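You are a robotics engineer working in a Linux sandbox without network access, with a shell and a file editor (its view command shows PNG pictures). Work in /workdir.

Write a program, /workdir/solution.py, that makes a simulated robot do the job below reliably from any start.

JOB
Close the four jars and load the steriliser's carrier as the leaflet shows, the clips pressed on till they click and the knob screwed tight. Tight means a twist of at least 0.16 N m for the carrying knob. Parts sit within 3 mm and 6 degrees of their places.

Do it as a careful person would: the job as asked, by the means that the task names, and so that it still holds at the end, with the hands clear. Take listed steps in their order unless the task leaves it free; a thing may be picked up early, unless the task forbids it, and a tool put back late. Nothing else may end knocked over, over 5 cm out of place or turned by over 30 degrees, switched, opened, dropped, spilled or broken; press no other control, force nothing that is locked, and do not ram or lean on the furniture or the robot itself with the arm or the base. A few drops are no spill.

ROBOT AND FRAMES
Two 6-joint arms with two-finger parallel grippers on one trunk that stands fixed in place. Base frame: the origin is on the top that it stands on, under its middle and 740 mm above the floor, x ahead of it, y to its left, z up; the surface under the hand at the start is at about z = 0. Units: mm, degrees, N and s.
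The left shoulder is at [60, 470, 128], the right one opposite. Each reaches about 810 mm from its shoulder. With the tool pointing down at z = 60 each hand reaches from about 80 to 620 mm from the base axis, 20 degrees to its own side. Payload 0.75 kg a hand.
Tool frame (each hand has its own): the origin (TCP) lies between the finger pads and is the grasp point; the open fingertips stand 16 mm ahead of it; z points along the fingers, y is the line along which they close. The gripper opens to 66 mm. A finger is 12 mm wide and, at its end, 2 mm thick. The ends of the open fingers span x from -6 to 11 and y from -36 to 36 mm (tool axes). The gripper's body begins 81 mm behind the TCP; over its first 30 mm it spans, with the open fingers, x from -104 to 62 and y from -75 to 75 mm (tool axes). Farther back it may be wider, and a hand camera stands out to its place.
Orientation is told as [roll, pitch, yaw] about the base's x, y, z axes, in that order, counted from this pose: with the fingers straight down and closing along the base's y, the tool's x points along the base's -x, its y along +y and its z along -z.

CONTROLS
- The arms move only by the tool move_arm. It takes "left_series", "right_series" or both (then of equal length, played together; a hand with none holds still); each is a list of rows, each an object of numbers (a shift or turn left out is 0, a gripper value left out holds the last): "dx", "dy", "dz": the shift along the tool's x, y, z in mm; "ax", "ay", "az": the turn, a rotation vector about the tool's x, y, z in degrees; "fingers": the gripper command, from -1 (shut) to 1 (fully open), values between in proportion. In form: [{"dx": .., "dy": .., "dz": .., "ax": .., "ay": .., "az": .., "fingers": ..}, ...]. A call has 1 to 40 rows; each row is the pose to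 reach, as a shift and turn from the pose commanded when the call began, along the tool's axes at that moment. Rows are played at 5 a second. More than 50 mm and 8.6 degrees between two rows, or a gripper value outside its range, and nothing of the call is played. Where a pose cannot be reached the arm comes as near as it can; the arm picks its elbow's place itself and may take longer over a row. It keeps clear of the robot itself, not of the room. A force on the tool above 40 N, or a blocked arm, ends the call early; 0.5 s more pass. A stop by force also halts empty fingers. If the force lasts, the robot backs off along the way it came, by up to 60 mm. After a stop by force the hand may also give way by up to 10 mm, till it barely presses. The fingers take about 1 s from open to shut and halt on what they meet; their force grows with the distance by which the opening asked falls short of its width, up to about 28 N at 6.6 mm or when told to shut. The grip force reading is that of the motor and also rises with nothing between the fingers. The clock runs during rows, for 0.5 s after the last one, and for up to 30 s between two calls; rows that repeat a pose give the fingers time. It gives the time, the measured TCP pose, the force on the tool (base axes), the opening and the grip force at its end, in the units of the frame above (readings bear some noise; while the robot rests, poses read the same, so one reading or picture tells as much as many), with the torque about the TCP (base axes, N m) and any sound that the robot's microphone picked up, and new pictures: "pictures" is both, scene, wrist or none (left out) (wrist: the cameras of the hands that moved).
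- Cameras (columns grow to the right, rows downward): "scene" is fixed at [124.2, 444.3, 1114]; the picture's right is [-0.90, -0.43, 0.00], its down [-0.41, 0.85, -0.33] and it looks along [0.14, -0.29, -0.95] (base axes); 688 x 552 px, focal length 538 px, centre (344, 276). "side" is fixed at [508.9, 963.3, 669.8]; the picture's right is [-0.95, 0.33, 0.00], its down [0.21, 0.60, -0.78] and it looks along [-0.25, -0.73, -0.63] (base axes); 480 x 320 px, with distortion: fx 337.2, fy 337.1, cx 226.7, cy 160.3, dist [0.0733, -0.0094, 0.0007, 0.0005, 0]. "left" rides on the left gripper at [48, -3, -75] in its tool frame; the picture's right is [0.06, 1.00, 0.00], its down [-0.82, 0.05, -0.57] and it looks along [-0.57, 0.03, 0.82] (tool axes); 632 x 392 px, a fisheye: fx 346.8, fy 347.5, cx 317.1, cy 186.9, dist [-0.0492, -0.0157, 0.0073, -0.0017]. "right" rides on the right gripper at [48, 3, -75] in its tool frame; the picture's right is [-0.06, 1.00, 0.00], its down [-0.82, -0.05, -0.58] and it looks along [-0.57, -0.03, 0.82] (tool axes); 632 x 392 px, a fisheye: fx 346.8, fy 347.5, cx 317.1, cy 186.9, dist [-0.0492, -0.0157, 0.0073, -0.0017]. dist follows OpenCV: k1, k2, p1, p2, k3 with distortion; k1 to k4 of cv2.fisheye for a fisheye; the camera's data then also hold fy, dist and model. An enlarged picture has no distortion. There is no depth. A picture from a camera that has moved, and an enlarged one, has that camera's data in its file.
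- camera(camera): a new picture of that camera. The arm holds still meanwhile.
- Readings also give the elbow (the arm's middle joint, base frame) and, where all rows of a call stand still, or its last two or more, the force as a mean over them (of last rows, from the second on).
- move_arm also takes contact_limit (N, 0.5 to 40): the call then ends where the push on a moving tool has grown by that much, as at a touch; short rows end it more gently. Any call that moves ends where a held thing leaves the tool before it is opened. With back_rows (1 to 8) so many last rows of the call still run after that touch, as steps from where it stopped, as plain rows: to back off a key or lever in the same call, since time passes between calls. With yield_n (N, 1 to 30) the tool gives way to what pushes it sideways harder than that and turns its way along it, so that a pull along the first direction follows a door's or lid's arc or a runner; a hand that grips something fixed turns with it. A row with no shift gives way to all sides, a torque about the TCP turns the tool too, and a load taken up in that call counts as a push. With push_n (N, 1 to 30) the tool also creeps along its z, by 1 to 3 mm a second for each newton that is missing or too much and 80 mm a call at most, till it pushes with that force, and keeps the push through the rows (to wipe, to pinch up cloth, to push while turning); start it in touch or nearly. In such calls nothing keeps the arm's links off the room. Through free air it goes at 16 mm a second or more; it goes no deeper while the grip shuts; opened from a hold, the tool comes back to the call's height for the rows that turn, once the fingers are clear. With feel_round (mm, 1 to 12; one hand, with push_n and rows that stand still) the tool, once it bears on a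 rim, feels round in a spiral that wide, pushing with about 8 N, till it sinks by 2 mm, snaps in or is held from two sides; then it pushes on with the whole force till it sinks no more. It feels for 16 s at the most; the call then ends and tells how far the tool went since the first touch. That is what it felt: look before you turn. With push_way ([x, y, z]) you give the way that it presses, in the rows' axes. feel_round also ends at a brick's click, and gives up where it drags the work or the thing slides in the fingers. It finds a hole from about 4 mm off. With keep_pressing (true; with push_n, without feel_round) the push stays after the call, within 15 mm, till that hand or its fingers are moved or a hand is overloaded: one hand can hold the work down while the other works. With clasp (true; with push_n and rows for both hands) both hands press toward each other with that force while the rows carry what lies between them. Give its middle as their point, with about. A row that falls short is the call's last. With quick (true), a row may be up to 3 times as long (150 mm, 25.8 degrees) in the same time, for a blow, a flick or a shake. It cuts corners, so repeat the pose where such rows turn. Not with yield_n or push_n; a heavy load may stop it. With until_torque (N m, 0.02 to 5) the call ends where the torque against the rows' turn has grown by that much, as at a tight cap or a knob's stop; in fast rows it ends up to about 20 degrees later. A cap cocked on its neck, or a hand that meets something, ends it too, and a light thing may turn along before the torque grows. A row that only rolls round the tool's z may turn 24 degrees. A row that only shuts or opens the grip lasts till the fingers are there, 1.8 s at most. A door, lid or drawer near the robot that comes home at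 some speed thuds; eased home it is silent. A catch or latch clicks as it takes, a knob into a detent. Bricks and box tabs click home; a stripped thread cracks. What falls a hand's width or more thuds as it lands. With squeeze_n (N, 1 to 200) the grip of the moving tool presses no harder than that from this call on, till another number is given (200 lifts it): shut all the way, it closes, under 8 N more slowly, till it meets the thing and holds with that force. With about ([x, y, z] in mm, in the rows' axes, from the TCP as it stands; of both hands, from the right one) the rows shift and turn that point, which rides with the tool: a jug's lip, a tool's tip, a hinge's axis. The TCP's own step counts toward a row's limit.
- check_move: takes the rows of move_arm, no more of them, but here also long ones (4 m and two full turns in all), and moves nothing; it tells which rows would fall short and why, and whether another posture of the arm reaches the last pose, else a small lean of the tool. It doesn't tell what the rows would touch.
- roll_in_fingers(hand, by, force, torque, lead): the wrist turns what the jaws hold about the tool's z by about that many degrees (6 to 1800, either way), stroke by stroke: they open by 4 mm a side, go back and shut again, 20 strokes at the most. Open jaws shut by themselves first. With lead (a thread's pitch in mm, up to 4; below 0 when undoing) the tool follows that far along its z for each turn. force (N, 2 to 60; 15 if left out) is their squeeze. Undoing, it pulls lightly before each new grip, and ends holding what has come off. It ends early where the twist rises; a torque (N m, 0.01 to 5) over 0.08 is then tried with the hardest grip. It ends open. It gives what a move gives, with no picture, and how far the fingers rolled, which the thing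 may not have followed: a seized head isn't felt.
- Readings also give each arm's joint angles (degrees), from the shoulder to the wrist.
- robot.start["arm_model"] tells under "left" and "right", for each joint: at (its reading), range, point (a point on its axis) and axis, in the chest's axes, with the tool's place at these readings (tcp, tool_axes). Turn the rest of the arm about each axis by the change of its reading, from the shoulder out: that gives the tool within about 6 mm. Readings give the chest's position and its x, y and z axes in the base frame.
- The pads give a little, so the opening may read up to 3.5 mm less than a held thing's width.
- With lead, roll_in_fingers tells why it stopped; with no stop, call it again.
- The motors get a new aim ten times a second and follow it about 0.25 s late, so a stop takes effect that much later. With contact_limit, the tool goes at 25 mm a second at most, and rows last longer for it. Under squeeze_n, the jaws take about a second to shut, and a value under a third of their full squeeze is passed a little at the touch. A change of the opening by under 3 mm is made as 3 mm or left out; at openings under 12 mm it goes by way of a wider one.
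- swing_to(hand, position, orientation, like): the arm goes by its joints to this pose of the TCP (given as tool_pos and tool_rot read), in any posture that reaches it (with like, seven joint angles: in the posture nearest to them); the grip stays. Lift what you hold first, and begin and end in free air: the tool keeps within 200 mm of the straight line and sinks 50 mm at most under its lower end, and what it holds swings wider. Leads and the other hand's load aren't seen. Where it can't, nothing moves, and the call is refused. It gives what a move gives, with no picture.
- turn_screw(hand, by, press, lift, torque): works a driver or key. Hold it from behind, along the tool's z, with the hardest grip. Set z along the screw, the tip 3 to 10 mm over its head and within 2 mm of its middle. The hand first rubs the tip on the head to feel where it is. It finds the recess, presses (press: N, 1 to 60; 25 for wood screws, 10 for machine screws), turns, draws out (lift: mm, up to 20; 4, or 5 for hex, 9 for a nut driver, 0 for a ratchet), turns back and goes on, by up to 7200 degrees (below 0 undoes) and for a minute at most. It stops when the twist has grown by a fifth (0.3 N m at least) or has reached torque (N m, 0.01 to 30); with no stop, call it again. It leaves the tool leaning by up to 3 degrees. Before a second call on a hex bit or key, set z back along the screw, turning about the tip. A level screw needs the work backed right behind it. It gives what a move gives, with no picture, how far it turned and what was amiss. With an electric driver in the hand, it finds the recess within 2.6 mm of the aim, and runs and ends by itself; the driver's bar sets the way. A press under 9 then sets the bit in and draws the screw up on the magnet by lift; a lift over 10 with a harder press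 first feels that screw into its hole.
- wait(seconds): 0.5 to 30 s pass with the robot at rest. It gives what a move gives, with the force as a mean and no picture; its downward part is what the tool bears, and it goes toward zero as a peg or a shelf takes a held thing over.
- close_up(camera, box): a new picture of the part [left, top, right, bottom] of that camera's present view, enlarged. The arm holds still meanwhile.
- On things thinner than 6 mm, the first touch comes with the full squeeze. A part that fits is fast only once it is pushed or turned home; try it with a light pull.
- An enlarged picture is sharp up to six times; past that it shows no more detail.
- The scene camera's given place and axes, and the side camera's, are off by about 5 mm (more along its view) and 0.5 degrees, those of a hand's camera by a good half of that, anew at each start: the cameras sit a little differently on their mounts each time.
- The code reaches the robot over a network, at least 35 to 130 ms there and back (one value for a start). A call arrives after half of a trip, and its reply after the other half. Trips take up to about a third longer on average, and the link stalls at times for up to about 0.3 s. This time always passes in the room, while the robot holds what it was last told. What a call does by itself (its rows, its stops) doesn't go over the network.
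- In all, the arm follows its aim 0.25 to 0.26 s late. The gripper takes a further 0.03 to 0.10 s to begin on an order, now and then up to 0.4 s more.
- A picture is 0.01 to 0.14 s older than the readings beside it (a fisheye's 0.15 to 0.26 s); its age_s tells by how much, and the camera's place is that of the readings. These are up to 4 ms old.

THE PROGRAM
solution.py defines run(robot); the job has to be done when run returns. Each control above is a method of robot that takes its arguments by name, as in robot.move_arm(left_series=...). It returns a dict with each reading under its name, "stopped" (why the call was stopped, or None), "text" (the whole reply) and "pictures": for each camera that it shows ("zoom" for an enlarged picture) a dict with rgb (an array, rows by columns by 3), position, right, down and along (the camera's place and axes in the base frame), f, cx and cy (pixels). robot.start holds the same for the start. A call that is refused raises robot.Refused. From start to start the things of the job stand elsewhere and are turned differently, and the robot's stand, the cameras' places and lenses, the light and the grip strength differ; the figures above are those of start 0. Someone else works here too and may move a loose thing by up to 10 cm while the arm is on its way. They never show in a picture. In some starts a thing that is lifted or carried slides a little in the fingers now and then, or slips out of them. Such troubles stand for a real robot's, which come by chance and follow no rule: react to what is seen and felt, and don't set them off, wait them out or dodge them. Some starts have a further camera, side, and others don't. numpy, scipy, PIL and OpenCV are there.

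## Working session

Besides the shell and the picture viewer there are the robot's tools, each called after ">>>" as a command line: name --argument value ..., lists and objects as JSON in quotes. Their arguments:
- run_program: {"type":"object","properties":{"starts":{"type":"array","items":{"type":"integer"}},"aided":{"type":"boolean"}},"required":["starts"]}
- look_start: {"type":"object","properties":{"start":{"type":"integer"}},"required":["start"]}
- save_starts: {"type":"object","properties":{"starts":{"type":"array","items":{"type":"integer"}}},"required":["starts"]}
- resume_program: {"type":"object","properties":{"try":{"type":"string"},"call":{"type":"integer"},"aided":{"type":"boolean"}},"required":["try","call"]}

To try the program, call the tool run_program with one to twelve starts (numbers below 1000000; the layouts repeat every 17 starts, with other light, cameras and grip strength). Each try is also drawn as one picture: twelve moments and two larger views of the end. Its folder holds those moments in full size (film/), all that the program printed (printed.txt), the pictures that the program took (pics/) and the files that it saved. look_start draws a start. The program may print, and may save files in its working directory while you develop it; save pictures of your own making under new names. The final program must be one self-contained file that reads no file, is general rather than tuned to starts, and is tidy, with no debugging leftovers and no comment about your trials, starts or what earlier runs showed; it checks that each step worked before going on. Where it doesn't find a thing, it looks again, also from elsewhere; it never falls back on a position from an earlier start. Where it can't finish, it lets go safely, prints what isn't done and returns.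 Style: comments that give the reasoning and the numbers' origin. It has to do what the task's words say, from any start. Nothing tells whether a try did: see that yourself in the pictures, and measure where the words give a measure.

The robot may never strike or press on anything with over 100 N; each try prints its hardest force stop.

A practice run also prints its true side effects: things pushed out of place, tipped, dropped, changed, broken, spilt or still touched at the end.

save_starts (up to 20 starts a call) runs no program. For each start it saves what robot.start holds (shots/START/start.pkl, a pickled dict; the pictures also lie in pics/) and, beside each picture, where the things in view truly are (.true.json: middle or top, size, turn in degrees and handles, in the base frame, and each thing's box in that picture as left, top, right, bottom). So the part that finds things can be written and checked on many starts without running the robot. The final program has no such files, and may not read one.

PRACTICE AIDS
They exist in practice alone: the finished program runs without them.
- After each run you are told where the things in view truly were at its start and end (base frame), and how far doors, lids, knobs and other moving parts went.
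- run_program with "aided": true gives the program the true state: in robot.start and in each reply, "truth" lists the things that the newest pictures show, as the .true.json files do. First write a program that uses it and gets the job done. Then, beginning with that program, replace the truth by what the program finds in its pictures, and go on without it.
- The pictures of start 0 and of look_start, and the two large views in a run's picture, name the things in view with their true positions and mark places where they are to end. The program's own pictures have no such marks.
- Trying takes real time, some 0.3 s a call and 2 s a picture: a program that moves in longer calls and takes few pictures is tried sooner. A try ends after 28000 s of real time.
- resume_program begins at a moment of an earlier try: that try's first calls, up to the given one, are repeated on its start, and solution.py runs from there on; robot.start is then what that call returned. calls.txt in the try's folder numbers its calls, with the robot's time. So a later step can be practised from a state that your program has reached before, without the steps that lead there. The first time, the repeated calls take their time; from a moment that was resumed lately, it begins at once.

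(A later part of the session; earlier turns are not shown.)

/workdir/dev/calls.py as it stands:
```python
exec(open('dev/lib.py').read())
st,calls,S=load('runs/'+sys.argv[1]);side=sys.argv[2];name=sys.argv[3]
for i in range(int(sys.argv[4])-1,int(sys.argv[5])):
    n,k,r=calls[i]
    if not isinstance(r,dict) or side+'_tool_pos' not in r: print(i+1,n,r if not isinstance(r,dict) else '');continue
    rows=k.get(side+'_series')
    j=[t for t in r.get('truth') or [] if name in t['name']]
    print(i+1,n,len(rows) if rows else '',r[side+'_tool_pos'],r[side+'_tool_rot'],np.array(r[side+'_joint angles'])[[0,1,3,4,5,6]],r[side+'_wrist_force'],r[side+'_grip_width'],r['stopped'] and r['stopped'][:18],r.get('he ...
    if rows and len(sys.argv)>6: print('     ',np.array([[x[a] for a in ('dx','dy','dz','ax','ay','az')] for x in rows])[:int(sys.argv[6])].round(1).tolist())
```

```bash
cd /workdir && cat src/h_bench.py src/i_plan.py
```

```text
# ---------------------------------------------------------------------------------------------
# What stands where, and where the arms truly are
# ---------------------------------------------------------------------------------------------

OPEN_HAND = hand_balls(FULL_OPENING)
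FOLDED = [-35, 112, 0, 103, 0]      # shoulder to wrist, with the fingertips 260 mm above the table
FAR_WALL = block(1000, 0, 2000, 0, (150, 2000))
ANYWHERE = block(400, 0, 195, 0, (300, 700))    # the table, as high as the thermometer


def levelled(pose):
    """The pose set upright on the table."""
    return shift(*pose[:2, 3]) @ turn("z", bearing(pose[:3, 0]))


def viewpoints(arm, point, distances, slants, blocks):
    """The postures from which the hand camera sees the point, just beyond the fingertips."""
    around, slant, roll, distance = grid(np.arange(0, 360, 30), slants, np.arange(0, 360, 45), distances).T
    cameras = (shift(*point) @ turn("z", around) @ turn("y", slant) @ turn("z", roll)
               @ shift(0, 0, distance) @ turn("x", 169))
    postures = arm.solve(cameras @ inverse(arm.mount))
    postures = postures[arm.allows(postures) & (np.abs(postures[:, 3]) < 70) & (postures[:, 4] > 25)]
    return postures[arm_clearance(arm, postures, OPEN_HAND, blocks) > 30]


class Calibration:
    """Finds an arm's errors from hand pictures of its own fingers and of the empty carrier."""

    VIEWS = 9
    MODEL_ERROR = [0.25, 0.25, 0.25, 0.05, 0.05, 0.05]  # what the chain leaves unexplained

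    def __init__(self, arm, carrier):
        self.arm, self.carrier = arm, carrier
        self.doubt = np.diag(arm.SPREAD)    # its columns are the ways in which the errors may be off
        self.fingers = None

    @staticmethod
    def sighting(view, fit, floor):
        """A fit as the camera sees it, and the matrix that turns a miss into standard deviations."""
        axes = np.kron(np.eye(2), view.pose[:3, :3])
        covariance = np.linalg.inv(axes.T @ fit.weight @ axes + 1e-4 * np.eye(6)) + np.diag(np.square(floor))
        return inverse(view.pose) @ fit.pose, np.linalg.cholesky(np.linalg.inv(covariance)).T

    def best_postures(self, blocks):
        """Pick, one by one, the views that tell the most about the errors."""
        arm = self.arm
        postures = viewpoints(arm, self.carrier[:3, 3] + [0, 0, 30], [260, 330], [10, 25, 40], blocks)
        seen = [inverse(arm.camera(postures, arm.errors + 0.01 * way)) @ self.carrier for way in (0, *self.doubt)]
        slopes = np.stack([gap(pose, seen[0]) / 0.01 / self.MODEL_ERROR for pose in seen[1:]], -1)
        gains, known, chosen = np.swapaxes(slopes, 1, 2) @ slopes, np.eye(24), []
        for _ in range(self.VIEWS):
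            chosen.append(np.argmax(np.linalg.slogdet(known + gains)[1]))
            known = known + gains[chosen[-1]]
            gains[chosen[-1]] = 0
        return sorted(postures[chosen], key=lambda joints: joints[5])

    def see_fingers(self, views):
        arm = self.arm
        views = [view.at(arm.mount) for view in views]
        for view in views:
            view.hidden = np.zeros_like(view.hidden)
        fit = Fit(finger_shape(FULL_OPENING), views, np.eye(4), about(arm.mount[:3, 3], np.eye(4), arm.SPREAD[arm.MOUNT]),
                  widths=(25, 18, 12, 8, 6, 4, 3, 2, 1.5, 1.5))
        if fit.score < 0.6:
            raise Trouble(f"the {arm.side} camera does not make out its fingers")
        self.fingers = self.sighting(views[0], fit, [0.1] * 6)

    def see_carrier(self, joints, view):
        """The carrier as this view shows it, searched for wherever the errors may yet put it."""
        view = view.at(self.arm.camera(joints))
        errors = self.arm.errors + np.random.default_rng(0).normal(size=(80, 24)) @ self.doubt.T
        guesses = view.pose @ inverse(self.arm.camera(joints, errors)) @ self.carrier
        loose, across = [20, 20, 20, 3, 3, 3], view.pose[:3, :3]
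        fit = locate(CARRIER_SHAPE, view, guesses, loose, 12, 3, across)
        closer = [nudge(fit.pose, [*(depth * across[:, 2]), 0, 0, 0]) for depth in (0, -3, 3, -6, 6)]
        fit = locate(CARRIER_SHAPE, view, closer, loose, 4, 1, across, keep=2)
        log('cal',self.arm.side,round(fit.score,2),round(fit.seen,2))  # DEV
        return [(joints, *self.sighting(view, fit, self.MODEL_ERROR))] if fit.score > 0.74 else []

    def solve(self, sightings):
        """Fit the errors to the sightings, and tell how many of these agree with the result."""
        arm = self.arm
        joints, seen, scales = map(np.array, zip(*sightings))

        def misses(amounts):
            errors = arm.USUAL + arm.SPREAD * amounts
            carrier = scales @ gap(inverse(arm.camera(joints, errors)) @ self.carrier, seen)[..., None]
            fingers = self.fingers[1] @ gap(inverse(nudge(arm.mount, errors[arm.MOUNT])), self.fingers[0])
            return np.concatenate([carrier.ravel(), fingers, amounts])

        result = optimize.least_squares(misses, (arm.errors - arm.USUAL) / arm.SPREAD, loss="soft_l1", f_scale=2)
        arm.errors = arm.USUAL + arm.SPREAD * result.x
        self.doubt = arm.SPREAD[:, None] * np.linalg.cholesky(np.linalg.inv(result.jac.T @ result.jac))
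        log('cal miss',length(result.fun[:-30].reshape(-1, 6)))  # DEV
        return np.sum(length(result.fun[:-30].reshape(-1, 6)) < 8)

    def run(self, blocks):
        arm, shots, sightings = self.arm, [], []
        outline = apply(self.carrier, np.vstack([grid([-88, 88], [-88, 88], [0]), [0, 0, STUD_TOP]]))
        for posture in self.best_postures(blocks):
            arm.go(route(arm, posture, OPEN_HAND, blocks))
            shots.append((arm.joints, arm.picture(outline, 35)))
        self.see_fingers([arm.lens] + [view for _, view in shots[::2]])
        for shot in shots:
            sightings += self.see_carrier(*shot)
            if sightings:
                self.solve(sightings)
        # The first views were searched with little to go by, so all are looked at once more.
        sightings = [sighting for shot in shots for sighting in self.see_carrier(*shot)]
        if len(sightings) < 7 or self.solve(sightings) < 7:
            raise Trouble(f"the {arm.side} camera's views of the carrier do not agree")


class Bench:
    """The arms, the scene camera and all that is known about the things on the table."""

    def __init__(self, robot):
        self.robot = robot
        self.arms = [Arm(robot, "left"), Arm(robot, "right")]
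        self.scene = View(robot.start["pictures"]["scene"])
        self.things = []
        self.parked = set()
        self.lost = []          # things that were not where they were thought to be
        self.unsafe = []        # blocks that cover where a missing thing may stand

    def all(self, *kinds):
        return [thing for thing in self.things if thing.kind in kinds]

    @property
    def carrier(self):
        return self.all(CARRIER)[0]

    def blocks(self, *leave_out):
        return [*ROBOT_BLOCKS, FAR_WALL, *self.unsafe,
                *(part for thing in self.things if thing not in leave_out for part in thing.blocks())]

    def bulk(self, arm):
        """The balls that ride with this hand, and the blocks that they have to keep clear of."""
        return hand_balls(arm.opening), self.blocks()

    def go_by_joints(self, arm, posture, pace=40):
        arm.go(route(arm, posture, *self.bulk(arm)), pace)

    def go_to(self, arm, tool):
        self.go_by_joints(arm, arm.solve(tool))

    # ----- clearing the view

    def park(self, arm, waist=90):
        """Fold the arm over its foot and swing it aside, out of the other's way and the camera's."""
        waist = np.copysign(waist, SHOULDERS[arm.side][1, 3])
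        if arm not in self.parked:
            self.go_by_joints(arm, np.array([arm.joints[0], *FOLDED]))
        if abs(arm.joints[0] - waist) > 5:
            arm.go([[arm.joints[0], *FOLDED], [waist, *FOLDED]])
        self.parked.add(arm)

    def stow(self, arm):
        """Swing the arm behind the table, where it hides the least from the scene camera."""
        self.park(arm, 155)
        arm.go([[arm.joints[0], -15, 100, 0, 95, 0]])

    def clear_view(self):
        for arm in sorted(self.arms, key=lambda arm: arm in self.parked):
            self.stow(arm)

    def use(self, arm):
        """Only one arm works at a time, so that the two never meet."""
        for other in set(self.arms) - self.parked - {arm}:
            self.park(other)
        if arm in self.parked:
            arm.go([[arm.joints[0], *FOLDED], [0, *FOLDED]])
            self.parked.remove(arm)

    # ----- the scene camera

    def without_robot(self, view):
        view.hide(grid([-45, 45], [-45, 45], [0, 60]), 2)
        for arm in self.arms:
            upper, fore, tool = arm.links(arm.joints)
            for link, corners in ((SHOULDERS[arm.side], grid([-75, 75], [-75, 75], [-128, -40])),
                                  (SHOULDERS[arm.side] @ turn("z", 45), grid([-80, 80], [-80, 80], [-128])),
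                                  (upper, grid([-25, 25], [-40, 40], [0, 300])),
                                  (upper, grid([-20, 90], [-50, 50], [265, 335])),
                                  (fore, grid([0, 300], [-25, 25], [-25, 25])),
                                  (tool, grid([-100, 55], [-25, 25], [-135, -80])),
                                  (tool, grid([-30, 30], [-70, 70], [-200, -60])),
                                  (tool, grid([-15, 15], [-1, 1], [-60, 16]) * [1, arm.opening / 2 + 10, 1])):
                view.hide(apply(link, corners), 2)
        return view

    def close_up(self, points):
        box = self.scene.box_round(points, 8, self.scene.size[0] / self.scene.size[1])
        shot = self.robot.close_up(camera="scene", box=box)["pictures"]["zoom"]
        return self.without_robot(View(shot).at(self.scene.pose))

    def overview(self):
        """The scene picture three times enlarged, pieced together from nine close-ups."""
        whole = self.robot.camera(camera="scene")["pictures"]["scene"]
        (width, height), centre = self.scene.size, 3 * self.scene.centre
        canvas = np.zeros((3 * height, 3 * width, 3), np.uint8)
        for left, top in itertools.product(*(np.linspace(0, size * 2 // 3, 3, dtype=int) for size in (width, height))):
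            box = [int(v) for v in (left, top, min(width, left + width // 3 + 1), top + height // 3)]
            tile = View(self.robot.close_up(camera="scene", box=box)["pictures"]["zoom"])
            # Each close-up has its own exposure, which would leave edges at the seams.
            gain = whole["rgb"][box[1]:box[3], box[0]:box[2]].mean() / tile.rgb.mean()
            zoom = 3 * self.scene.focal[0] / tile.focal[0]
            cv2.warpAffine((tile.rgb * gain).clip(0, 255).astype(np.uint8),
                           np.column_stack([zoom * np.eye(2), centre - zoom * tile.centre]),
                           canvas.shape[1::-1], canvas, cv2.INTER_LINEAR, cv2.BORDER_TRANSPARENT)
        view = View(dict(whole, rgb=canvas, f=3 * self.scene.focal[0], fy=3 * self.scene.focal[1], cx=centre[0], cy=centre[1]))
        SAVE.setdefault('overviews',[]).append(pack(self.without_robot(view.at(self.scene.pose))))  # DEV
        return self.without_robot(view.at(self.scene.pose))

    def measure_carrier(self, rough):
        """The empty carrier's exact pose. Since it stands level, it also shows the scene camera's error."""
        view = self.close_up(rough.points)
        fit = locate(CARRIER_SHAPE, view, [nudge(rough.pose, [0, 0, z, 0, 0, yaw])
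                                           for z in (0, -8, 8) for yaw in (0, -2, 2)], [8, 8, 10, 0.7, 0.7, 5], 4, 0.8)
        # Only the tube tells one quarter turn from another.
        fit = max((Fit(CARRIER_SHAPE, [view], fit.pose @ turn("z", quarter), [2, 2, 5, 0.5, 0.5, 2])
                   for quarter in (0, 90, 180, 270)), key=lambda fit: fit.score)
        log('scene carrier',to_six(fit.pose),fit.score)  # DEV
        if fit.score < 0.7:
            raise Trouble("the carrier is not clearly seen")
        self.scene.pose = levelled(fit.pose) @ inverse(fit.pose) @ self.scene.pose
        return Thing(CARRIER, levelled(fit.pose))

    # ----- finding everything

    def missing(self):
        return [kind for kind in KINDS if len(self.all(kind)) < kind.count]

    def add_from(self, view):
        """Take up the missing things that the view shows, and tell where else they may be."""
        hints = []
        for kind in self.missing():
            found = search(kind, view, self.things)[:kind.count - len(self.all(kind))]
            log('  found',kind.name,['%s %.2f/%.2f'%(t.middle.round(),t.cue,t.score) for t,_ in found])  # DEV
            self.things += [thing for thing, margin in found if margin >= 0]
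            hints += [thing.middle for thing, margin in found if margin < 0]
        # Until the tall things have been found, they may stand anywhere.
        self.unsafe = [] if self.all(THERMOMETER) and self.all(LEAFLET) else [ANYWHERE]
        return hints

    def postures_over(self, spot, distances, slants):
        """The nearer arm that can look at the spot, and its postures for that, the steepest first."""
        for arm in sorted(self.arms, key=lambda arm: length(SHOULDERS[arm.side][:3, 3] - spot)):
            postures = viewpoints(arm, spot, distances, slants, self.blocks())
            if len(postures):
                self.use(arm)
                steepness = unit(arm.camera(postures)[:, :3, 3] - spot)[:, 2] - np.abs(postures[:, 5]) / 2000
                return arm, postures[np.argsort(-steepness)]
        return None, []

    def picture_from(self, arm, posture, points=None):
        self.go_by_joints(arm, posture)
        if arm.opening < FULL_OPENING - 3:      # shut fingers hide the middle of the view
            arm.set_fingers(FULL_OPENING)
        return arm.picture(points)

    def views_of(self, spots):
        """A wide picture from a hand's camera of each spot that an arm gets over."""
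        for spot in spots:
            arm, postures = self.postures_over(spot, [330, 400], [0, 15, 30])
            if arm:
                log('look_around',spot,[k.name for k in self.missing()])  # DEV
                yield self.picture_from(arm, postures[0])

    @staticmethod
    def spots_left(view):
        """Spots all over the table; first those of which this view shows the least."""
        spots = grid([120, 330, 540], np.arange(-600, 601, 200), [0])
        blind = ndimage.uniform_filter(1.0 - plan_view(view, 0)[1], 100)
        return spots[np.argsort(-blind[np.searchsorted(PLAN_X, spots[:, 0]), np.searchsorted(PLAN_Y, spots[:, 1])])]

    def set_up(self):
        """Find the things and calibrate both arms."""
        self.unsafe = [ANYWHERE]
        self.clear_view()
        view = self.overview()
        rough = search(CARRIER, view, [])
        if not rough:
            raise Trouble("the carrier is not seen")
        self.things = [self.measure_carrier(rough[0][0])]
< truncated lines 286-369 >
...     ruled_out = [thing for thing in self.lost if thing.kind is kind
                     and sum(other.kind is kind and other.near(thing, 10) for other in self.lost) > 3]
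        try:
            for thing in self.sightings(kind, lost):
                if not any(length((thing.middle - other.middle)[:2]) < 12 for other in ruled_out):
                    ruled_out.append(copy.copy(thing))
                    if self.examine(thing) and not any(thing.near(known, 8) for known in self.all(kind)):
                        self.things.append(thing)
                        return
        finally:
            self.unsafe = []


# ---------------------------------------------------------------------------------------------
# Ways to hold each thing, and which of them the arms can use
# ---------------------------------------------------------------------------------------------

TIP, TIP_HALF = np.array([3.25, 0.0, 16.0]), 5.0    # the middle and half width of the fingertips' edge


class Grip:
    """The tool's pose on a thing and the width that it meets there.

    Its cost is added to a plan's. Some grips only serve to shift a thing, not to seat it, and some
    only hold a thing that hangs plumb. With others the fingers are in the way, and the thing has to
    drop the last millimetres. A light, thin part may be met askew, by any of the angles in skews:
    the closing fingers turn it straight.
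    """

    def __init__(self, pose, width, cost=0.0, seats=True, plumb=False, drop=0.0, skews=(0,)):
        self.pose, self.width, self.cost = pose, width, cost
        self.seats, self.plumb, self.drop, self.skews = seats, plumb, drop, skews
        self.opening = min(FULL_OPENING, width + 13 + max(skews) / 10)

    def swivelled(self, poses, skew):
        """The thing's poses, turned about the upright through the fingertips."""
        tips = np.moveaxis(apply(poses @ self.pose, [TIP])[..., 0, :], -1, 0)
        return shift(*tips) @ turn("z", skew) @ shift(*-tips) @ poses


def pinch(height, tilt, depth=0.0):
    """Fingers that close along y and reach depth beyond the point at this height on the z axis.

    They lean by tilt; above 0 the camera is on the upper side.
    """
    return shift(0, 0, height) @ turn("y", 180 + tilt) @ shift(0, 0, depth) @ shift(*-TIP)


def pinch_above(floor, tilt):
    """A pinch for low things: the tip's lower corner is at floor, 3 mm beyond the z axis at most."""
    sin, cos = np.sin(np.radians(tilt)), np.cos(np.radians(tilt))
    return shift(-np.clip(tilt / 10, -2, 2) * cos, 0, floor + TIP_HALF * abs(sin)) @ pinch(0, tilt)


def touch(height, tilt):
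    """Fingertips that press, with their lower corners, on a level at this height."""
    sin, cos = np.sin(np.radians(tilt)), np.cos(np.radians(tilt))
    return shift(-np.sign(tilt) * TIP_HALF * cos) @ pinch(height + TIP_HALF * abs(sin), tilt)


def seal_grips():
    """A ring squashes when it is gripped across, so it is taken by its tab or by its wall."""
    # The camera is on the ring's side of the tab, and the hand leans away from the ring if at all.
    grips = [Grip(shift(35.5 + tilt / 40) @ pinch_above(-0.5, tilt), 10) for tilt in (0, 10, 20, 30, 40)]
    # At the wall, the inner finger would come down on the jar's lip, which stands 4 mm above the seat.
    # Leaning fingers hold the wall by their corners, and may tip the ring.
    return grips + [Grip(turn("z", around) @ shift(25.85) @ turn("z", side) @ pinch_above(-0.5, tilt), 5.5,
                         0.5 + abs(tilt) / 30, drop=5)
                    for around in range(30, 360, 30) for side in (90, -90) for tilt in (0, 15, -15, 30, -30)]


def clip_grips():
    sides = turn("z", [0, 180])     # the camera may be on either side
    # By the ends of the block, 3 mm from the bar. At 45 degrees this takes a lying clip and stands it up.
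    grips = []
    for angle in (0, 20, 45, 60):
        sin, cos = np.sin(np.radians(angle)), np.cos(np.radians(angle))
        tip = shift(0, -min(angle / 22, 5.5 - TIP_HALF * cos), 4 + TIP_HALF * sin) @ turn("z", 90)
        grips += [Grip(tip @ side @ pinch(0, tilt), 26.2, 0.2, tilt >= -20, skews=(0, 10, -10))
                  for side, tilt in zip(sides, (angle, -angle))]
    tilts, skews = (0, 15, -15, 30, -30, 42, -45, -52), (0, 15, -15, 30, -30)
    # Standing, by the sides of the block.
    grips += [Grip(pinch_above(2, tilt), 14, skews=skews if abs(tilt) > 40 else (0,)) for tilt in tilts]
    # Lying, across the bar and the block, or from the open side by a leg.
    lying = turn("x", -90)
    grips += [Grip(lying @ shift(0, -5.2) @ side @ pinch_above(-5, tilt), 10.4, 0, False, skews=skews)
              for side in sides for tilt in tilts]
    grips += [Grip(lying @ shift(x, 13) @ turn("z", 90) @ side @ pinch_above(-5, way * tilt), 3.5, 0.6, False, skews=skews)
              for x in (-31.5, 31.5) for side, way in zip(sides, (1, -1)) for tilt in (30, 42, 52)]
    return grips


class Handling:
    """How a kind of thing is moved.

    turns are those about its z axis after which it is the same. It first meets its seat at the
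    height mouth above it, and may be set down on the way in the poses of rests. In the hand, where
    it is close and plain to see, its edges have to fit with at least the score sure.
    """

    def __init__(self, grips, turns, mouth, rests, sure):
        self.grips, self.turns, self.mouth, self.rests, self.sure = grips, turn("z", turns), mouth, rests, sure
        self.lift = mouth + 10      # so far it is lifted straight out of a place


ROUND, TILTS = np.arange(0, 360, 15), (0, 10, -10, 20, -20, 30, -30, 40, -40)
YAWS = turn("z", np.arange(0, 360, 30))
# Leaning by these, the hand can turn a round thing from its side onto its foot, or from its head onto its side.
OVERTURNS = (45, -45, -60, 90, -90, 120, 135, -135)
JAR_HANDLING = Handling(
    # It hangs from its flange. A lying jar is held at its middle, where its weight has no lever.
    [Grip(pinch(74.5, tilt, 10), 57.2, plumb=True) for tilt in TILTS]
    + [Grip(pinch(42, tilt, 10), 51.4, 0.3, False) for tilt in OVERTURNS],
    ROUND, RING_TOP - SEAT_LEVEL, [np.eye(4), *(YAWS @ JAR_ON_SIDE.pose)], 0.45)
HANDLING = {
    **{kind: JAR_HANDLING for kind in JARS},
    SEAL: Handling(seal_grips(), [0], 4, [*YAWS], 0.72),
    # The tips stay above the underside of the rim, which comes to lie on the seal.
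    LID: Handling([Grip(pinch_above(8, tilt), 57) for tilt in (*TILTS, -50)]
                  + [Grip(pinch(11.2, tilt, 2), 57, 1, False) for tilt in OVERTURNS],
                  ROUND, 7, [np.eye(4), *(YAWS @ LID_ON_EDGE.pose)], 0.6),
    CLIP: Handling(clip_grips(), [0, 180], 23.4, [*(YAWS @ CLIP_ON_SIDE.pose), *(YAWS[:6] @ CLIP_ON_LEGS.pose)], 0.45),
    # The wrist's roll turns the knob, so the tool's axis runs through it and leans as little as it can.
    KNOB: Handling([Grip(shift(0, 0, 26) @ turn("y", 180 + tilt), 36, min(abs(tilt) / 25, 0.8), abs(tilt) <= 20)
                    for tilt in (*TILTS, 3, -3, 6, -6, 15, -15, -52)]
                   + [Grip(pinch(25, tilt, 4), 36, 1, False) for tilt in OVERTURNS],
                   ROUND, STUD_TOP - WASHER_TOP, [np.eye(4), *(YAWS @ KNOB_ON_SIDE.pose)], 0.45),
    # Held by its cap, it hides its own foot and the tube from the camera, so the stem is preferred.
    THERMOMETER: Handling([Grip(pinch(176, tilt, 6), 16.6, 0.8 + (tilt < 0), plumb=True) for tilt in (0, 25, -25)]
                          + [Grip(pinch(150, tilt, depth), 14.6, 0.5 * (tilt < 0) - 0.3 * (tilt / 40) ** 2 + 2 / depth)
                             for tilt in (45, 60, 75, -45, -60, -75) for depth in (8, 3)],
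                          ROUND, TUBE_TOP - SEAT_LEVEL, [], 0.45),
}
BACK_OFF = shift(0, 0, -28)     # this far back along the fingers, the open hand is clear of any thing


def posture_cost(arm, tools):
    """How awkward these tool poses are for the arm. The risk of one more move counts as 1."""
    joints = arm.solve(tools)
    _, _, elbow, forearm, wrist, roll = np.moveaxis(joints, -1, 0)
    room = np.minimum(elbow - JOINT_LOW[2], np.min(np.minimum(joints - JOINT_LOW, JOINT_HIGH - joints), -1))
    cost = (0.3 * ((180 - lean(tools)) / 40) ** 2 + 0.4 * np.exp(-np.abs(room) / 6)
            + 0.15 * (forearm / 90) ** 2 + 0.04 * (roll / 160) ** 2 + 0.3 * np.exp(-np.abs(wrist - JOINT_LOW[4]) / 15))
    return np.where(room > 0, cost, np.inf)


def stance_cost(arm, tools, openings, lift, blocks=None):
    """The cost of taking or leaving a thing with the tool at these poses, open and shut."""
    cost = np.maximum(posture_cost(arm, tools), posture_cost(arm, shift(0, 0, lift) @ tools))
    able = np.isfinite(cost)
    if blocks is not None and able.any():
        # The fingertips may come right down to what the thing lies on, hence the 3 mm.
        passed = shift(0, 0, 3) @ np.array([tools[able], tools[able] @ BACK_OFF, shift(0, 0, lift) @ tools[able]])
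        joints, balls = arm.solve(passed), np.unique(np.vstack([*map(hand_balls, openings)]), axis=0)
        gaps = arm_clearance(arm, joints, balls, blocks, 20).min(0)
        crowding = 0.5 * np.exp(-arm_clearance(arm, joints[0], behind_tips(balls), blocks, 20).clip(0) / 6)
        cost[able] += np.where((gaps > 1.5) & arm.allows(joints[1]), crowding, np.inf)
    return cost


def turn_costs(arm, handling, grip, poses, blocks, picking=False):
    """The cost of a grip for each of its skews, each of a thing's poses and each of its turns."""
    cost = np.where(grip.plumb & (lean(poses) > 15), np.inf, grip.cost / 2)[:, None]
    poses = shift(0, 0, 2.5 * picking) @ poses      # a measured pose may have the thing sunk into the table
    return np.array([stance_cost(arm, grip.swivelled(poses[:, None] @ handling.turns, skew) @ grip.pose,
                                 (grip.opening, grip.width), handling.lift, blocks) + cost + abs(skew) / 40
                     for skew in (grip.skews if picking else [0])])


def grip_costs(arms, handling, poses, blocks=None, picking=False):
    """For each of a thing's poses, each arm and each grip, the cost at the best of its turns."""
    return np.moveaxis([[turn_costs(arm, handling, grip, poses, blocks, picking).min((0, 2))
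                         for grip in handling.grips] for arm in arms], 2, 0)


def best_turn(arm, thing, grip, pose, blocks, picking=False):
    """Of the poses in which the thing is the same, the one that suits the arm best, and the skew."""
    handling = HANDLING[thing.kind]
    costs = turn_costs(arm, handling, grip, pose[None], blocks, picking)[:, 0]
    if not np.isfinite(costs.min()):
        raise Trouble(f"the {arm.side} hand has no room for the {thing.kind.name}")
    skew, best = np.unravel_index(costs.argmin(), costs.shape)
    return pose @ handling.turns[best], grip.skews[skew]


def free_spots(blocks):
    """Places on the table with room for any of the things and the fingers, and how crowded they are."""
    spots = grid(np.arange(110, 540, 40), np.arange(-440, 441, 40), [0])
    room = beside(spots[:, :1], spots[:, 1:2], np.array(blocks).T).min(1)
    return spots[room > 55], 0.6 * np.exp(-(room[room > 55] - 55) / 25)


def plan(arms, thing, seat, blocks, seat_blocks, failures, coming=()):
    """The first move of the cheapest way to a seat: arm, grip, and where to (None for the seat).

    Where no one grip will do, the thing is set down on the table on the way, up to three times.
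    Obstacles are checked only at those stops that the cheapest way comes to use. failures holds
    the pairs of arm and grip that have gone wrong; others get their turn first. With blocks that
    are yet to come, the first move goes to a stop, where the thing is to wait.
    """
    handling = HANDLING[thing.kind]
    poses = np.array([thing.pose, seat])
    costs = np.vstack([grip_costs(arms, handling, poses[:1], blocks, picking=True),
                       1.5 * grip_costs(arms, handling, poses[1:], seat_blocks)])
    costs[1] += [0 if grip.seats else np.inf for grip in handling.grips]
    costs += [[0.2 * failures.count((arm, grip)) ** 2 for grip in handling.grips] for arm in arms]
    crowding, blocks = np.zeros(2), [*blocks, *coming]
    # What stands upright is not laid down again.
    rests = np.array([rest for rest in handling.rests if lean(rest) < 45 or lean(thing.pose) > 45])
    if len(rests) and (coming or np.min(costs[0] + costs[1]) > 1):
        spots, crowded = free_spots(blocks)
        stops = (shift(*spots.T)[:, None] @ rests).reshape(-1, 4, 4)
        poses, costs = np.vstack([poses, stops]), np.vstack([costs, grip_costs(arms, handling, stops) + 0.05])
        costs[2:] += np.tile(clear_of_table(handling, rests), (len(spots), 1))[:, None]
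        crowding = np.append(crowding, np.repeat(crowded, len(rests)))
    unchecked = np.isfinite(costs) & (np.arange(len(poses)) > 1)[:, None, None]
    while True:
        remaining = np.where(np.arange(len(poses)) == 1, 0, np.inf)
        for _ in range(4):
            onward = costs + (remaining + crowding)[:, None, None]
            totals = 1 + costs + onward.min(0)
            if coming:
                totals[0] = 1 + costs[0] + onward[2:].min(0, initial=np.inf)
            remaining = np.minimum(remaining, totals.min((1, 2)))
        if not np.isfinite(remaining[0]):
            raise Lost(thing, "cannot be brought to its place from where it seems to be")
        way, moves = [0], []
        while way[-1] != 1:
            moves.append(np.unravel_index(totals[way[-1]].argmin(), totals.shape[1:]))
            first = 2 if coming and way == [0] else 1
            way.append(first + onward[first:, moves[-1][0], moves[-1][1]].argmin())
        doubtful = [(a, g, stop) for (a, g), *ends in zip(moves, way, way[1:]) for stop in ends if unchecked[stop, a, g]]
        if not doubtful:
            log('plan',[(arms[a].side,int(g),round(180-float(lean(poses[n]@handling.grips[g].pose))),poses[n][:2,3].round().tolist()) for (a,g),n in zip(moves,way[1:])],round(remaining[0],2))  # DEV
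            return arms[moves[0][0]], handling.grips[moves[0][1]], None if way[1] == 1 else poses[way[1]]
        for a, g, stop in doubtful:
            # Checking the next best stops along with it takes hardly longer.
            batch = np.append(np.argsort(np.where(unchecked[:, a, g], onward[:, a, g], np.inf))[:25], stop)
            batch = batch[unchecked[batch, a, g]]
            if len(batch):
                costs[batch, a, g] = turn_costs(arms[a], handling, handling.grips[g], poses[batch], blocks)[0].min(1)
                unchecked[batch, a, g] = False


def clear_of_table(handling, rests):
    """For each rest and grip, 0 if the hand stays above the table and else an endless cost."""
    tools = shift(0, 0, 3) @ rests[:, None] @ handling.turns
    return np.transpose([np.where(clearance(carried(tools @ grip.pose, hand_balls(grip.opening)), []).max(1) > 1.5,
                                  0, np.inf) for grip in handling.grips])
```

```bash
cd /workdir && for s in 232 235 236 223; do echo == $s; grep -nE 'TIGHT|TROUBLE|KNOB|plan therm' runs/038_start$s/out.txt | tail -12 | cut -c1-230; done; python3 dev/calls.py 038_start232 right carrier 996 1008
```

```text
== 232
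607:[1000] TIGHT True 7 [387.75 -42.53 136.4 ] t 1609.0
609:[1003] TIGHT [387.56 -42.45 135.73]
611:[1005] TROUBLE the right arm was stopped: stopped in row 6 (right hand): the force on the tool passed its limit at 40 N (the readings are from after the stop); the commanded pose is now the measured one ['  File "solution.py",
613:[1008] TROUBLE the right arm was stopped: stopped in row 14 (right hand): the force on the tool passed its limit at 40 N (the readings are from after the stop); the commanded pose is now the measured one ['  File "solution.py"
615:[1011] TROUBLE the right arm was stopped: stopped in row 4 (right hand): the force on the tool passed its limit at 40 N (the readings are from after the stop); the commanded pose is now the measured one ['  File "solution.py",
618:[1015] TROUBLE the right arm is held up ['  File "solution.py", line 496, in follow', '    ~~~~~~~~~~^^^^^^^^^^^^^^^^^^^^^^^^^^^^^^^^^^^^^^^^^', '    raise Trouble(f"the {self.side} arm is held up")']
623:[1021] TROUBLE the thermometer is not where it was ['  File "solution.py", line 2067, in look_at', '           ~~~~~~~~~~~~^^^^^^^^^^^^^^^^^^^^^^^^^^^^^', '    raise Lost(thing)']
625:[1022] TROUBLE the right arm was stopped: stopped in row 17 (right hand): the force on the tool passed its limit at 40 N (the readings are from after the stop); the commanded pose is now the measured one ['  File "solution.py"
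626:[1024] TROUBLE the right arm was stopped: stopped in row 4 (right hand): the force on the tool passed its limit at 40 N (the readings are from after the stop); the commanded pose is now the measured one ['  File "solution.py",
627:[1026] TROUBLE the right arm was stopped: stopped in row 3 (right hand): the force on the tool passed its limit at 40 N (the readings are from after the stop); the commanded pose is now the measured one ['  File "solution.py",
628:[1028] TROUBLE the right arm was stopped: stopped in row 3 (right hand): the force on the tool passed its limit at 40 N (the readings are from after the stop); the commanded pose is now the measured one ['  File "solution.py",
629:[1030] TROUBLE the right arm was stopped: stopped in row 3 (right hand): the force on the tool passed its limit at 40 N (the readings are from after the stop); the commanded pose is now the measured one ['  File "solution.py",
== 235
619:[1031] TIGHT True 7 [325.01   5.59 136.36] t 1615.8
621:[1034] TIGHT [324.85   5.67 135.79]
623:[1036] TROUBLE the right arm was stopped: stopped in row 6 (right hand): the force on the tool passed its limit at 40 N (the readings are from after the stop); the commanded pose is now the measured one ['  File "solution.py",
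625:[1039] TROUBLE the right arm was stopped: stopped in row 6 (right hand): the force on the tool passed its limit at 40 N (the readings are from after the stop); the commanded pose is now the measured one ['  File "solution.py",
627:[1042] TROUBLE the right arm was stopped: stopped in row 7 (right hand): the force on the tool passed its limit at 40 N (the readings are from after the stop); the commanded pose is now the measured one ['  File "solution.py",
632:[1049] TROUBLE the thermometer is not where it was ['  File "solution.py", line 2067, in look_at', '           ~~~~~~~~~~~~^^^^^^^^^^^^^^^^^^^^^^^^^^^^^', '    raise Lost(thing)']
634:[1050] TROUBLE the right arm was stopped: stopped in row 8 (right hand): the held thing left the tool; the commanded pose is now the measured one ['  File "solution.py", line 1418, in go_by_joints', '    ~~~~~~^^^^^^^^^^^^^^^^
643:[1083] TROUBLE the thermometer is not where it was ['  File "solution.py", line 2067, in look_at', '           ~~~~~~~~~~~~^^^^^^^^^^^^^^^^^^^^^^^^^^^^^', '    raise Lost(thing)']
661:[1116] TROUBLE the carrier is not where it was ['  File "solution.py", line 2067, in look_at', '           ~~~~~~~~~~~~^^^^^^^^^^^^^^^^^^^^^^^^^^^^^', '    raise Lost(thing)']
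663:[1121] TROUBLE the carrier is not where it was ['  File "solution.py", line 2615, in recover', '       ~~~~~~~~~~~~~~~~~~~^^', '    raise Lost(self.carrier)']
665:[1126] TROUBLE the carrier is not where it was ['  File "solution.py", line 2615, in recover', '       ~~~~~~~~~~~~~~~~~~~^^', '    raise Lost(self.carrier)']
667:[1131] TROUBLE the carrier is not where it was ['  File "solution.py", line 2615, in recover', '       ~~~~~~~~~~~~~~~~~~~^^', '    raise Lost(self.carrier)']
== 236
596:[1010] TIGHT True 7 [420.63 -48.06 136.32] t 1716.6
598:[1013] TIGHT [420.93 -47.87 135.11]
603:[1020] TROUBLE the thermometer is not where it was ['  File "solution.py", line 2067, in look_at', '           ~~~~~~~~~~~~^^^^^^^^^^^^^^^^^^^^^^^^^^^^^', '    raise Lost(thing)']
605:[1021] TROUBLE the right arm was stopped: stopped in row 5 (right hand): the force on the tool passed its limit at 40 N (the readings are from after the stop); the commanded pose is now the measured one ['  File "solution.py",
606:[1023] TROUBLE the right arm was stopped: stopped in row 4 (right hand): the force on the tool passed its limit at 40 N (the readings are from after the stop); the commanded pose is now the measured one ['  File "solution.py",
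607:[1025] TROUBLE the right arm was stopped: stopped in row 5 (right hand): the held thing left the tool; the commanded pose is now the measured one ['  File "solution.py", line 1418, in go_by_joints', '    ~~~~~~^^^^^^^^^^^^^^^^
610:[1050] TROUBLE the right arm is held up ['  File "solution.py", line 496, in follow', '    ~~~~~~~~~~^^^^^^^^^^^^^^^^^^^^^^^^^^^^^^^^^^^^^^^^^', '    raise Trouble(f"the {self.side} arm is held up")']
623:[1085] TROUBLE the thermometer is not where it was ['  File "solution.py", line 2067, in look_at', '           ~~~~~~~~~~~~^^^^^^^^^^^^^^^^^^^^^^^^^^^^^', '    raise Lost(thing)']
639:[1115] TROUBLE the carrier is not where it was ['  File "solution.py", line 2067, in look_at', '           ~~~~~~~~~~~~^^^^^^^^^^^^^^^^^^^^^^^^^^^^^', '    raise Lost(thing)']
641:[1120] TROUBLE the carrier is not where it was ['  File "solution.py", line 2615, in recover', '       ~~~~~~~~~~~~~~~~~~~^^', '    raise Lost(self.carrier)']
643:[1125] TROUBLE the carrier is not where it was ['  File "solution.py", line 2615, in recover', '       ~~~~~~~~~~~~~~~~~~~^^', '    raise Lost(self.carrier)']
645:[1130] TROUBLE the carrier is not where it was ['  File "solution.py", line 2615, in recover', '       ~~~~~~~~~~~~~~~~~~~^^', '    raise Lost(self.carrier)']
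== 223
552:[914] KNOB right 0.0 -150 150 [-0.19  0.28  8.5 ]
615:[1031] TIGHT True 9 [393.35 -38.51 136.41] t 1716.8
617:[1034] TIGHT [393.05 -39.05 135.74]
619:[1036] TROUBLE the right arm was stopped: stopped in row 9 (right hand): the held thing left the tool; the commanded pose is now the measured one ['  File "solution.py", line 1418, in go_by_joints', '    ~~~~~~^^^^^^^^^^^^^^^^
631:[1058] TROUBLE the carrier is not where it was ['  File "solution.py", line 2067, in look_at', '           ~~~~~~~~~~~~^^^^^^^^^^^^^^^^^^^^^^^^^^^^^', '    raise Lost(thing)']
648:[1093] TROUBLE the thermometer is not where it was ['  File "solution.py", line 2067, in look_at', '           ~~~~~~~~~~~~^^^^^^^^^^^^^^^^^^^^^^^^^^^^^', '    raise Lost(thing)']
996 move_arm 1 [389.3, -43.6, 161.1] [-2.6, -2.0, 47.6] [53.4 38.9 44.1 -2.8 95.3  5.5] [-9.5, -13.3, -12.0] 34.0 None  [390.0, -50.0, 74.0]
997 move_arm 1 [389.3, -43.6, 161.1] [-2.6, -2.0, 47.5] [53.4 38.9 44.1 -2.8 95.3  5.5] [7.8, 8.1, 0.5] 34.0 None  [390.0, -50.0, 74.0]
998 move_arm 3 [389.3, -43.7, 161.4] [-2.4, -2.2, 44.1] [53.4 38.9 44.1 -2.8 95.3  8.9] [5.8, 8.2, -1.0] 66.0 None  [390.0, -50.0, 74.0]
999 move_arm 3 [389.2, -43.7, 161.9] [-2.4, -2.2, 44.1] [53.4 38.9 44.1 -2.8 95.3  8.9] [5.7, 8.3, -0.6] 66.0 None  [390.0, -50.0, 74.0]
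1000 move_arm 15 [389.1, -43.3, 189.5] [-2.4, -2.3, 43.8] [ 53.4  40.9  35.   -2.8 102.3   9. ] [-4.7, -6.3, -2.3] 66.0 None  [390.0, -50.0, 74.0]
1001 move_arm 5 [388.9, -43.8, 159.6] [-2.9, -1.2, 57.2] [53.4 39.2 43.9 -2.8 95.5 -4.2] [12.6, 17.4, 4.9] 66.0 None  [390.0, -50.0, 74.0]
1002 wait  [388.9, -43.8, 159.8] [-2.9, -1.3, 57.3] [53.4 39.1 44.  -2.8 95.5 -4.2] [12.6, 16.2, 3.7] 66.0 None  [390.0, -50.0, 74.0]
1003 close_up 
1004 move_arm 3 [388.8, -44.2, 159.9] [-2.8, -1.2, 57.2] [53.3 39.  44.1 -2.7 95.5 -4.2] [11.5, 16.8, 3.0] 34.0 None  [390.0, -50.0, 74.0]
1005 move_arm 12 [371.7, -52.7, 163.0] [-3.8, -0.5, 64.9] [ 54.7  34.   52.4  -3.7  92.4 -10.5] [-2.7, -5.3, -10.0] 34.0 stopped in row 6 (  [375.0, -54.0, 77.0]
1006 swing_to  [372.9, -51.1, 162.1] [-3.7, -1.0, 64.9] [ 54.6  34.1  52.4  -3.4  91.9 -10.5] [3.0, 4.3, -5.5] 34.0 None  [376.0, -54.0, 76.0]
1007 move_arm 3 [373.0, -50.9, 161.9] [-3.7, -1.1, 64.9] [ 54.6  34.1  52.4  -3.4  91.8 -10.5] [3.5, 4.2, -7.4] 34.0 None  [376.0, -54.0, 76.0]
1008 move_arm 20 [543.8, -181.1, 163.4] [-16.5, 27.6, 118.2] [ 41.   34.6  57.  -30.5  78.4 -77.7] [0.0, -5.6, -8.9] 32.0 stopped in row 14   [543.0, -189.0, 74.0]
```

```bash
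cd /workdir && sed -n 280,381p src/h_bench.py
```

```text
        self.clear_view()
        view = self.overview()
        rough = search(CARRIER, view, [])
        if not rough:
            raise Trouble("the carrier is not seen")
        self.things = [self.measure_carrier(rough[0][0])]
        view = view.at(self.scene.pose)
        view.layers = {}
        spots = [*self.add_from(view), *self.spots_left(view)]
        log('missing',[k.name for k in self.missing()])  # DEV
        for arm in self.arms:
            self.use(arm)
            Calibration(arm, self.carrier.pose).run(self.blocks())
        for view in self.views_of(itertools.takewhile(lambda _: self.missing(), spots)):
            SAVE.setdefault('looks',[]).append(pack(view))  # DEV
            self.add_from(view)
        self.unsafe = []
        snap(self);[log(t.kind.name,to_six(t.pose)) for t in self.things]  # DEV

    # ----- finding a thing again

    def two_views(self, thing):
        """Close pictures of a thing's place, from above and from about 30 degrees aside."""
        spot, reach = thing.middle * [1, 1, 0] + 15 * UP, np.ptp(thing.kind.points, axis=0).max() / 2 + 20
        arm, postures = self.postures_over(spot, np.array([170, 230, 300]) + 0.7 * reach, [12, 30, 45, 55])
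        if not arm:
            return []
        sights = unit(arm.camera(postures)[:, :3, 3] - spot)
        aside = np.argmin(travel(postures - postures[0]) / 60 + 8 * np.abs(sights @ sights[0] - 0.85))
        outline = np.vstack([spot + grid([-reach, reach], [-reach, reach], [0]), thing.points])
        return [self.picture_from(arm, posture, outline) for posture in postures[[0, aside]]]

    def examine(self, thing):
        """Tell whether the thing lies here, and find how: after a fall it may lean or be overturned.

        One picture allows many poses, so a second one has to bear the pose out.
        """
        views, shape, best = self.two_views(thing), thing.kind.shape, (0, thing.pose)
        levels = {0, *(round(part[-1]) for other in self.things for part in other.blocks()
                       if part[-1] < 130 and beside(*thing.middle[:2], part) < 10)}
        shifts = grid(np.arange(-24, 25, 3), np.arange(-24, 25, 3), [0])
        for tips, tilt in (([], 2), ([14, 30], 12)):
            if not views or best[0] > thing.kind.enough[2] + 0.2:
                break
            for start in scan(shape, views[0], ways_to_lie(thing, levels, tips), shifts, 3, 10, ()):
                middle = Thing(thing.kind, start).middle
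                first = Fit(shape, views[:1], start, about(middle, start, [6, 6, 8, tilt, tilt, 10]),
                            widths=np.geomspace(3, 0.3, 8) * views[0].scale(start))
                second = locate(shape, views[1], [first.pose], about(middle, first.pose, [2, 2, 3, 2, 2, 2]), 4, 1,
                                views[1].pose[:3, :3], keep=1, centred=True)
                score = min(first.score, second.score) * (min(first.seen, second.seen) > 0.4)
                best = max(best, (score, second.pose), key=lambda pair: pair[0])
            log('EXAMINE',thing.kind.name,thing.middle,levels,tips,'score %.2f'%best[0],to_six(best[1]),lean(best[1]));[show(v,shape,best[1]) for v in views];truth(thing.kind.name,thing.middle)  # DEV
        thing.pose = best[1]
        return best[0] > thing.kind.enough[2]

    def sightings(self, kind, lost):
        """Where a missing thing may lie: close to where it was lost, or else anywhere on the table."""
        others = [thing for thing in self.things if thing.kind is not kind]
        outside = [thing for thing in others if length((thing.pose - self.carrier.pose)[:2, 3]) > 107]

        def in_view(view, hidden, doubt):
            SAVE.setdefault('finds',[]).append((kind.name,pack(view),[(t.kind.name,t.pose) for t in self.things]))  # DEV
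            found = search(kind, view, hidden, fallen=True)
            log('  found',kind.name,['%s %.2f/%.2f'%(t.middle.round(),t.cue,t.score) for t,_ in found])  # DEV
            return [thing for thing, margin in found
                    if margin > -doubt and not any(thing.near(known, 25) for known in self.all(kind))][:2]

        # It may also have fallen into the carrier, but the glints there pass for much, so that comes last.
        close = list(self.views_of([lost.middle * [1, 1, 0]] if lost else []))
        for view in close:
            yield from in_view(view, others, 0.3)
        if lost:
            yield Thing(kind, lost.pose)
        self.clear_view()
        overview = self.overview()
        spots = self.spots_left(overview)
        yield from in_view(overview, others, 0.2)
        for view in [*close, overview]:
            yield from in_view(view, outside, 0.3)
        for view in self.views_of(spots):
            yield from in_view(view, others, 0.2)
            yield from in_view(view, outside, 0.05)

    def find(self, kind, lost=None):
        """Search till one more thing of this kind is found, or there is nowhere left to look."""
        # It may have been moved by 10 cm, and stand in the way there.
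        self.unsafe = [block(*lost.middle[:2], np.ptp(kind.points[:, 2]) + 6, 130)] if lost else []
        # What has been lost at one place again and again is likely a shadow or a glint.
        ruled_out = [thing for thing in self.lost if thing.kind is kind
                     and sum(other.kind is kind and other.near(thing, 10) for other in self.lost) > 3]
        try:
            for thing in self.sightings(kind, lost):
                if not any(length((thing.middle - other.middle)[:2]) < 12 for other in ruled_out):
                    ruled_out.append(copy.copy(thing))
                    if self.examine(thing) and not any(thing.near(known, 8) for known in self.all(kind)):
                        self.things.append(thing)
                        return
        finally:
            self.unsafe = []
```

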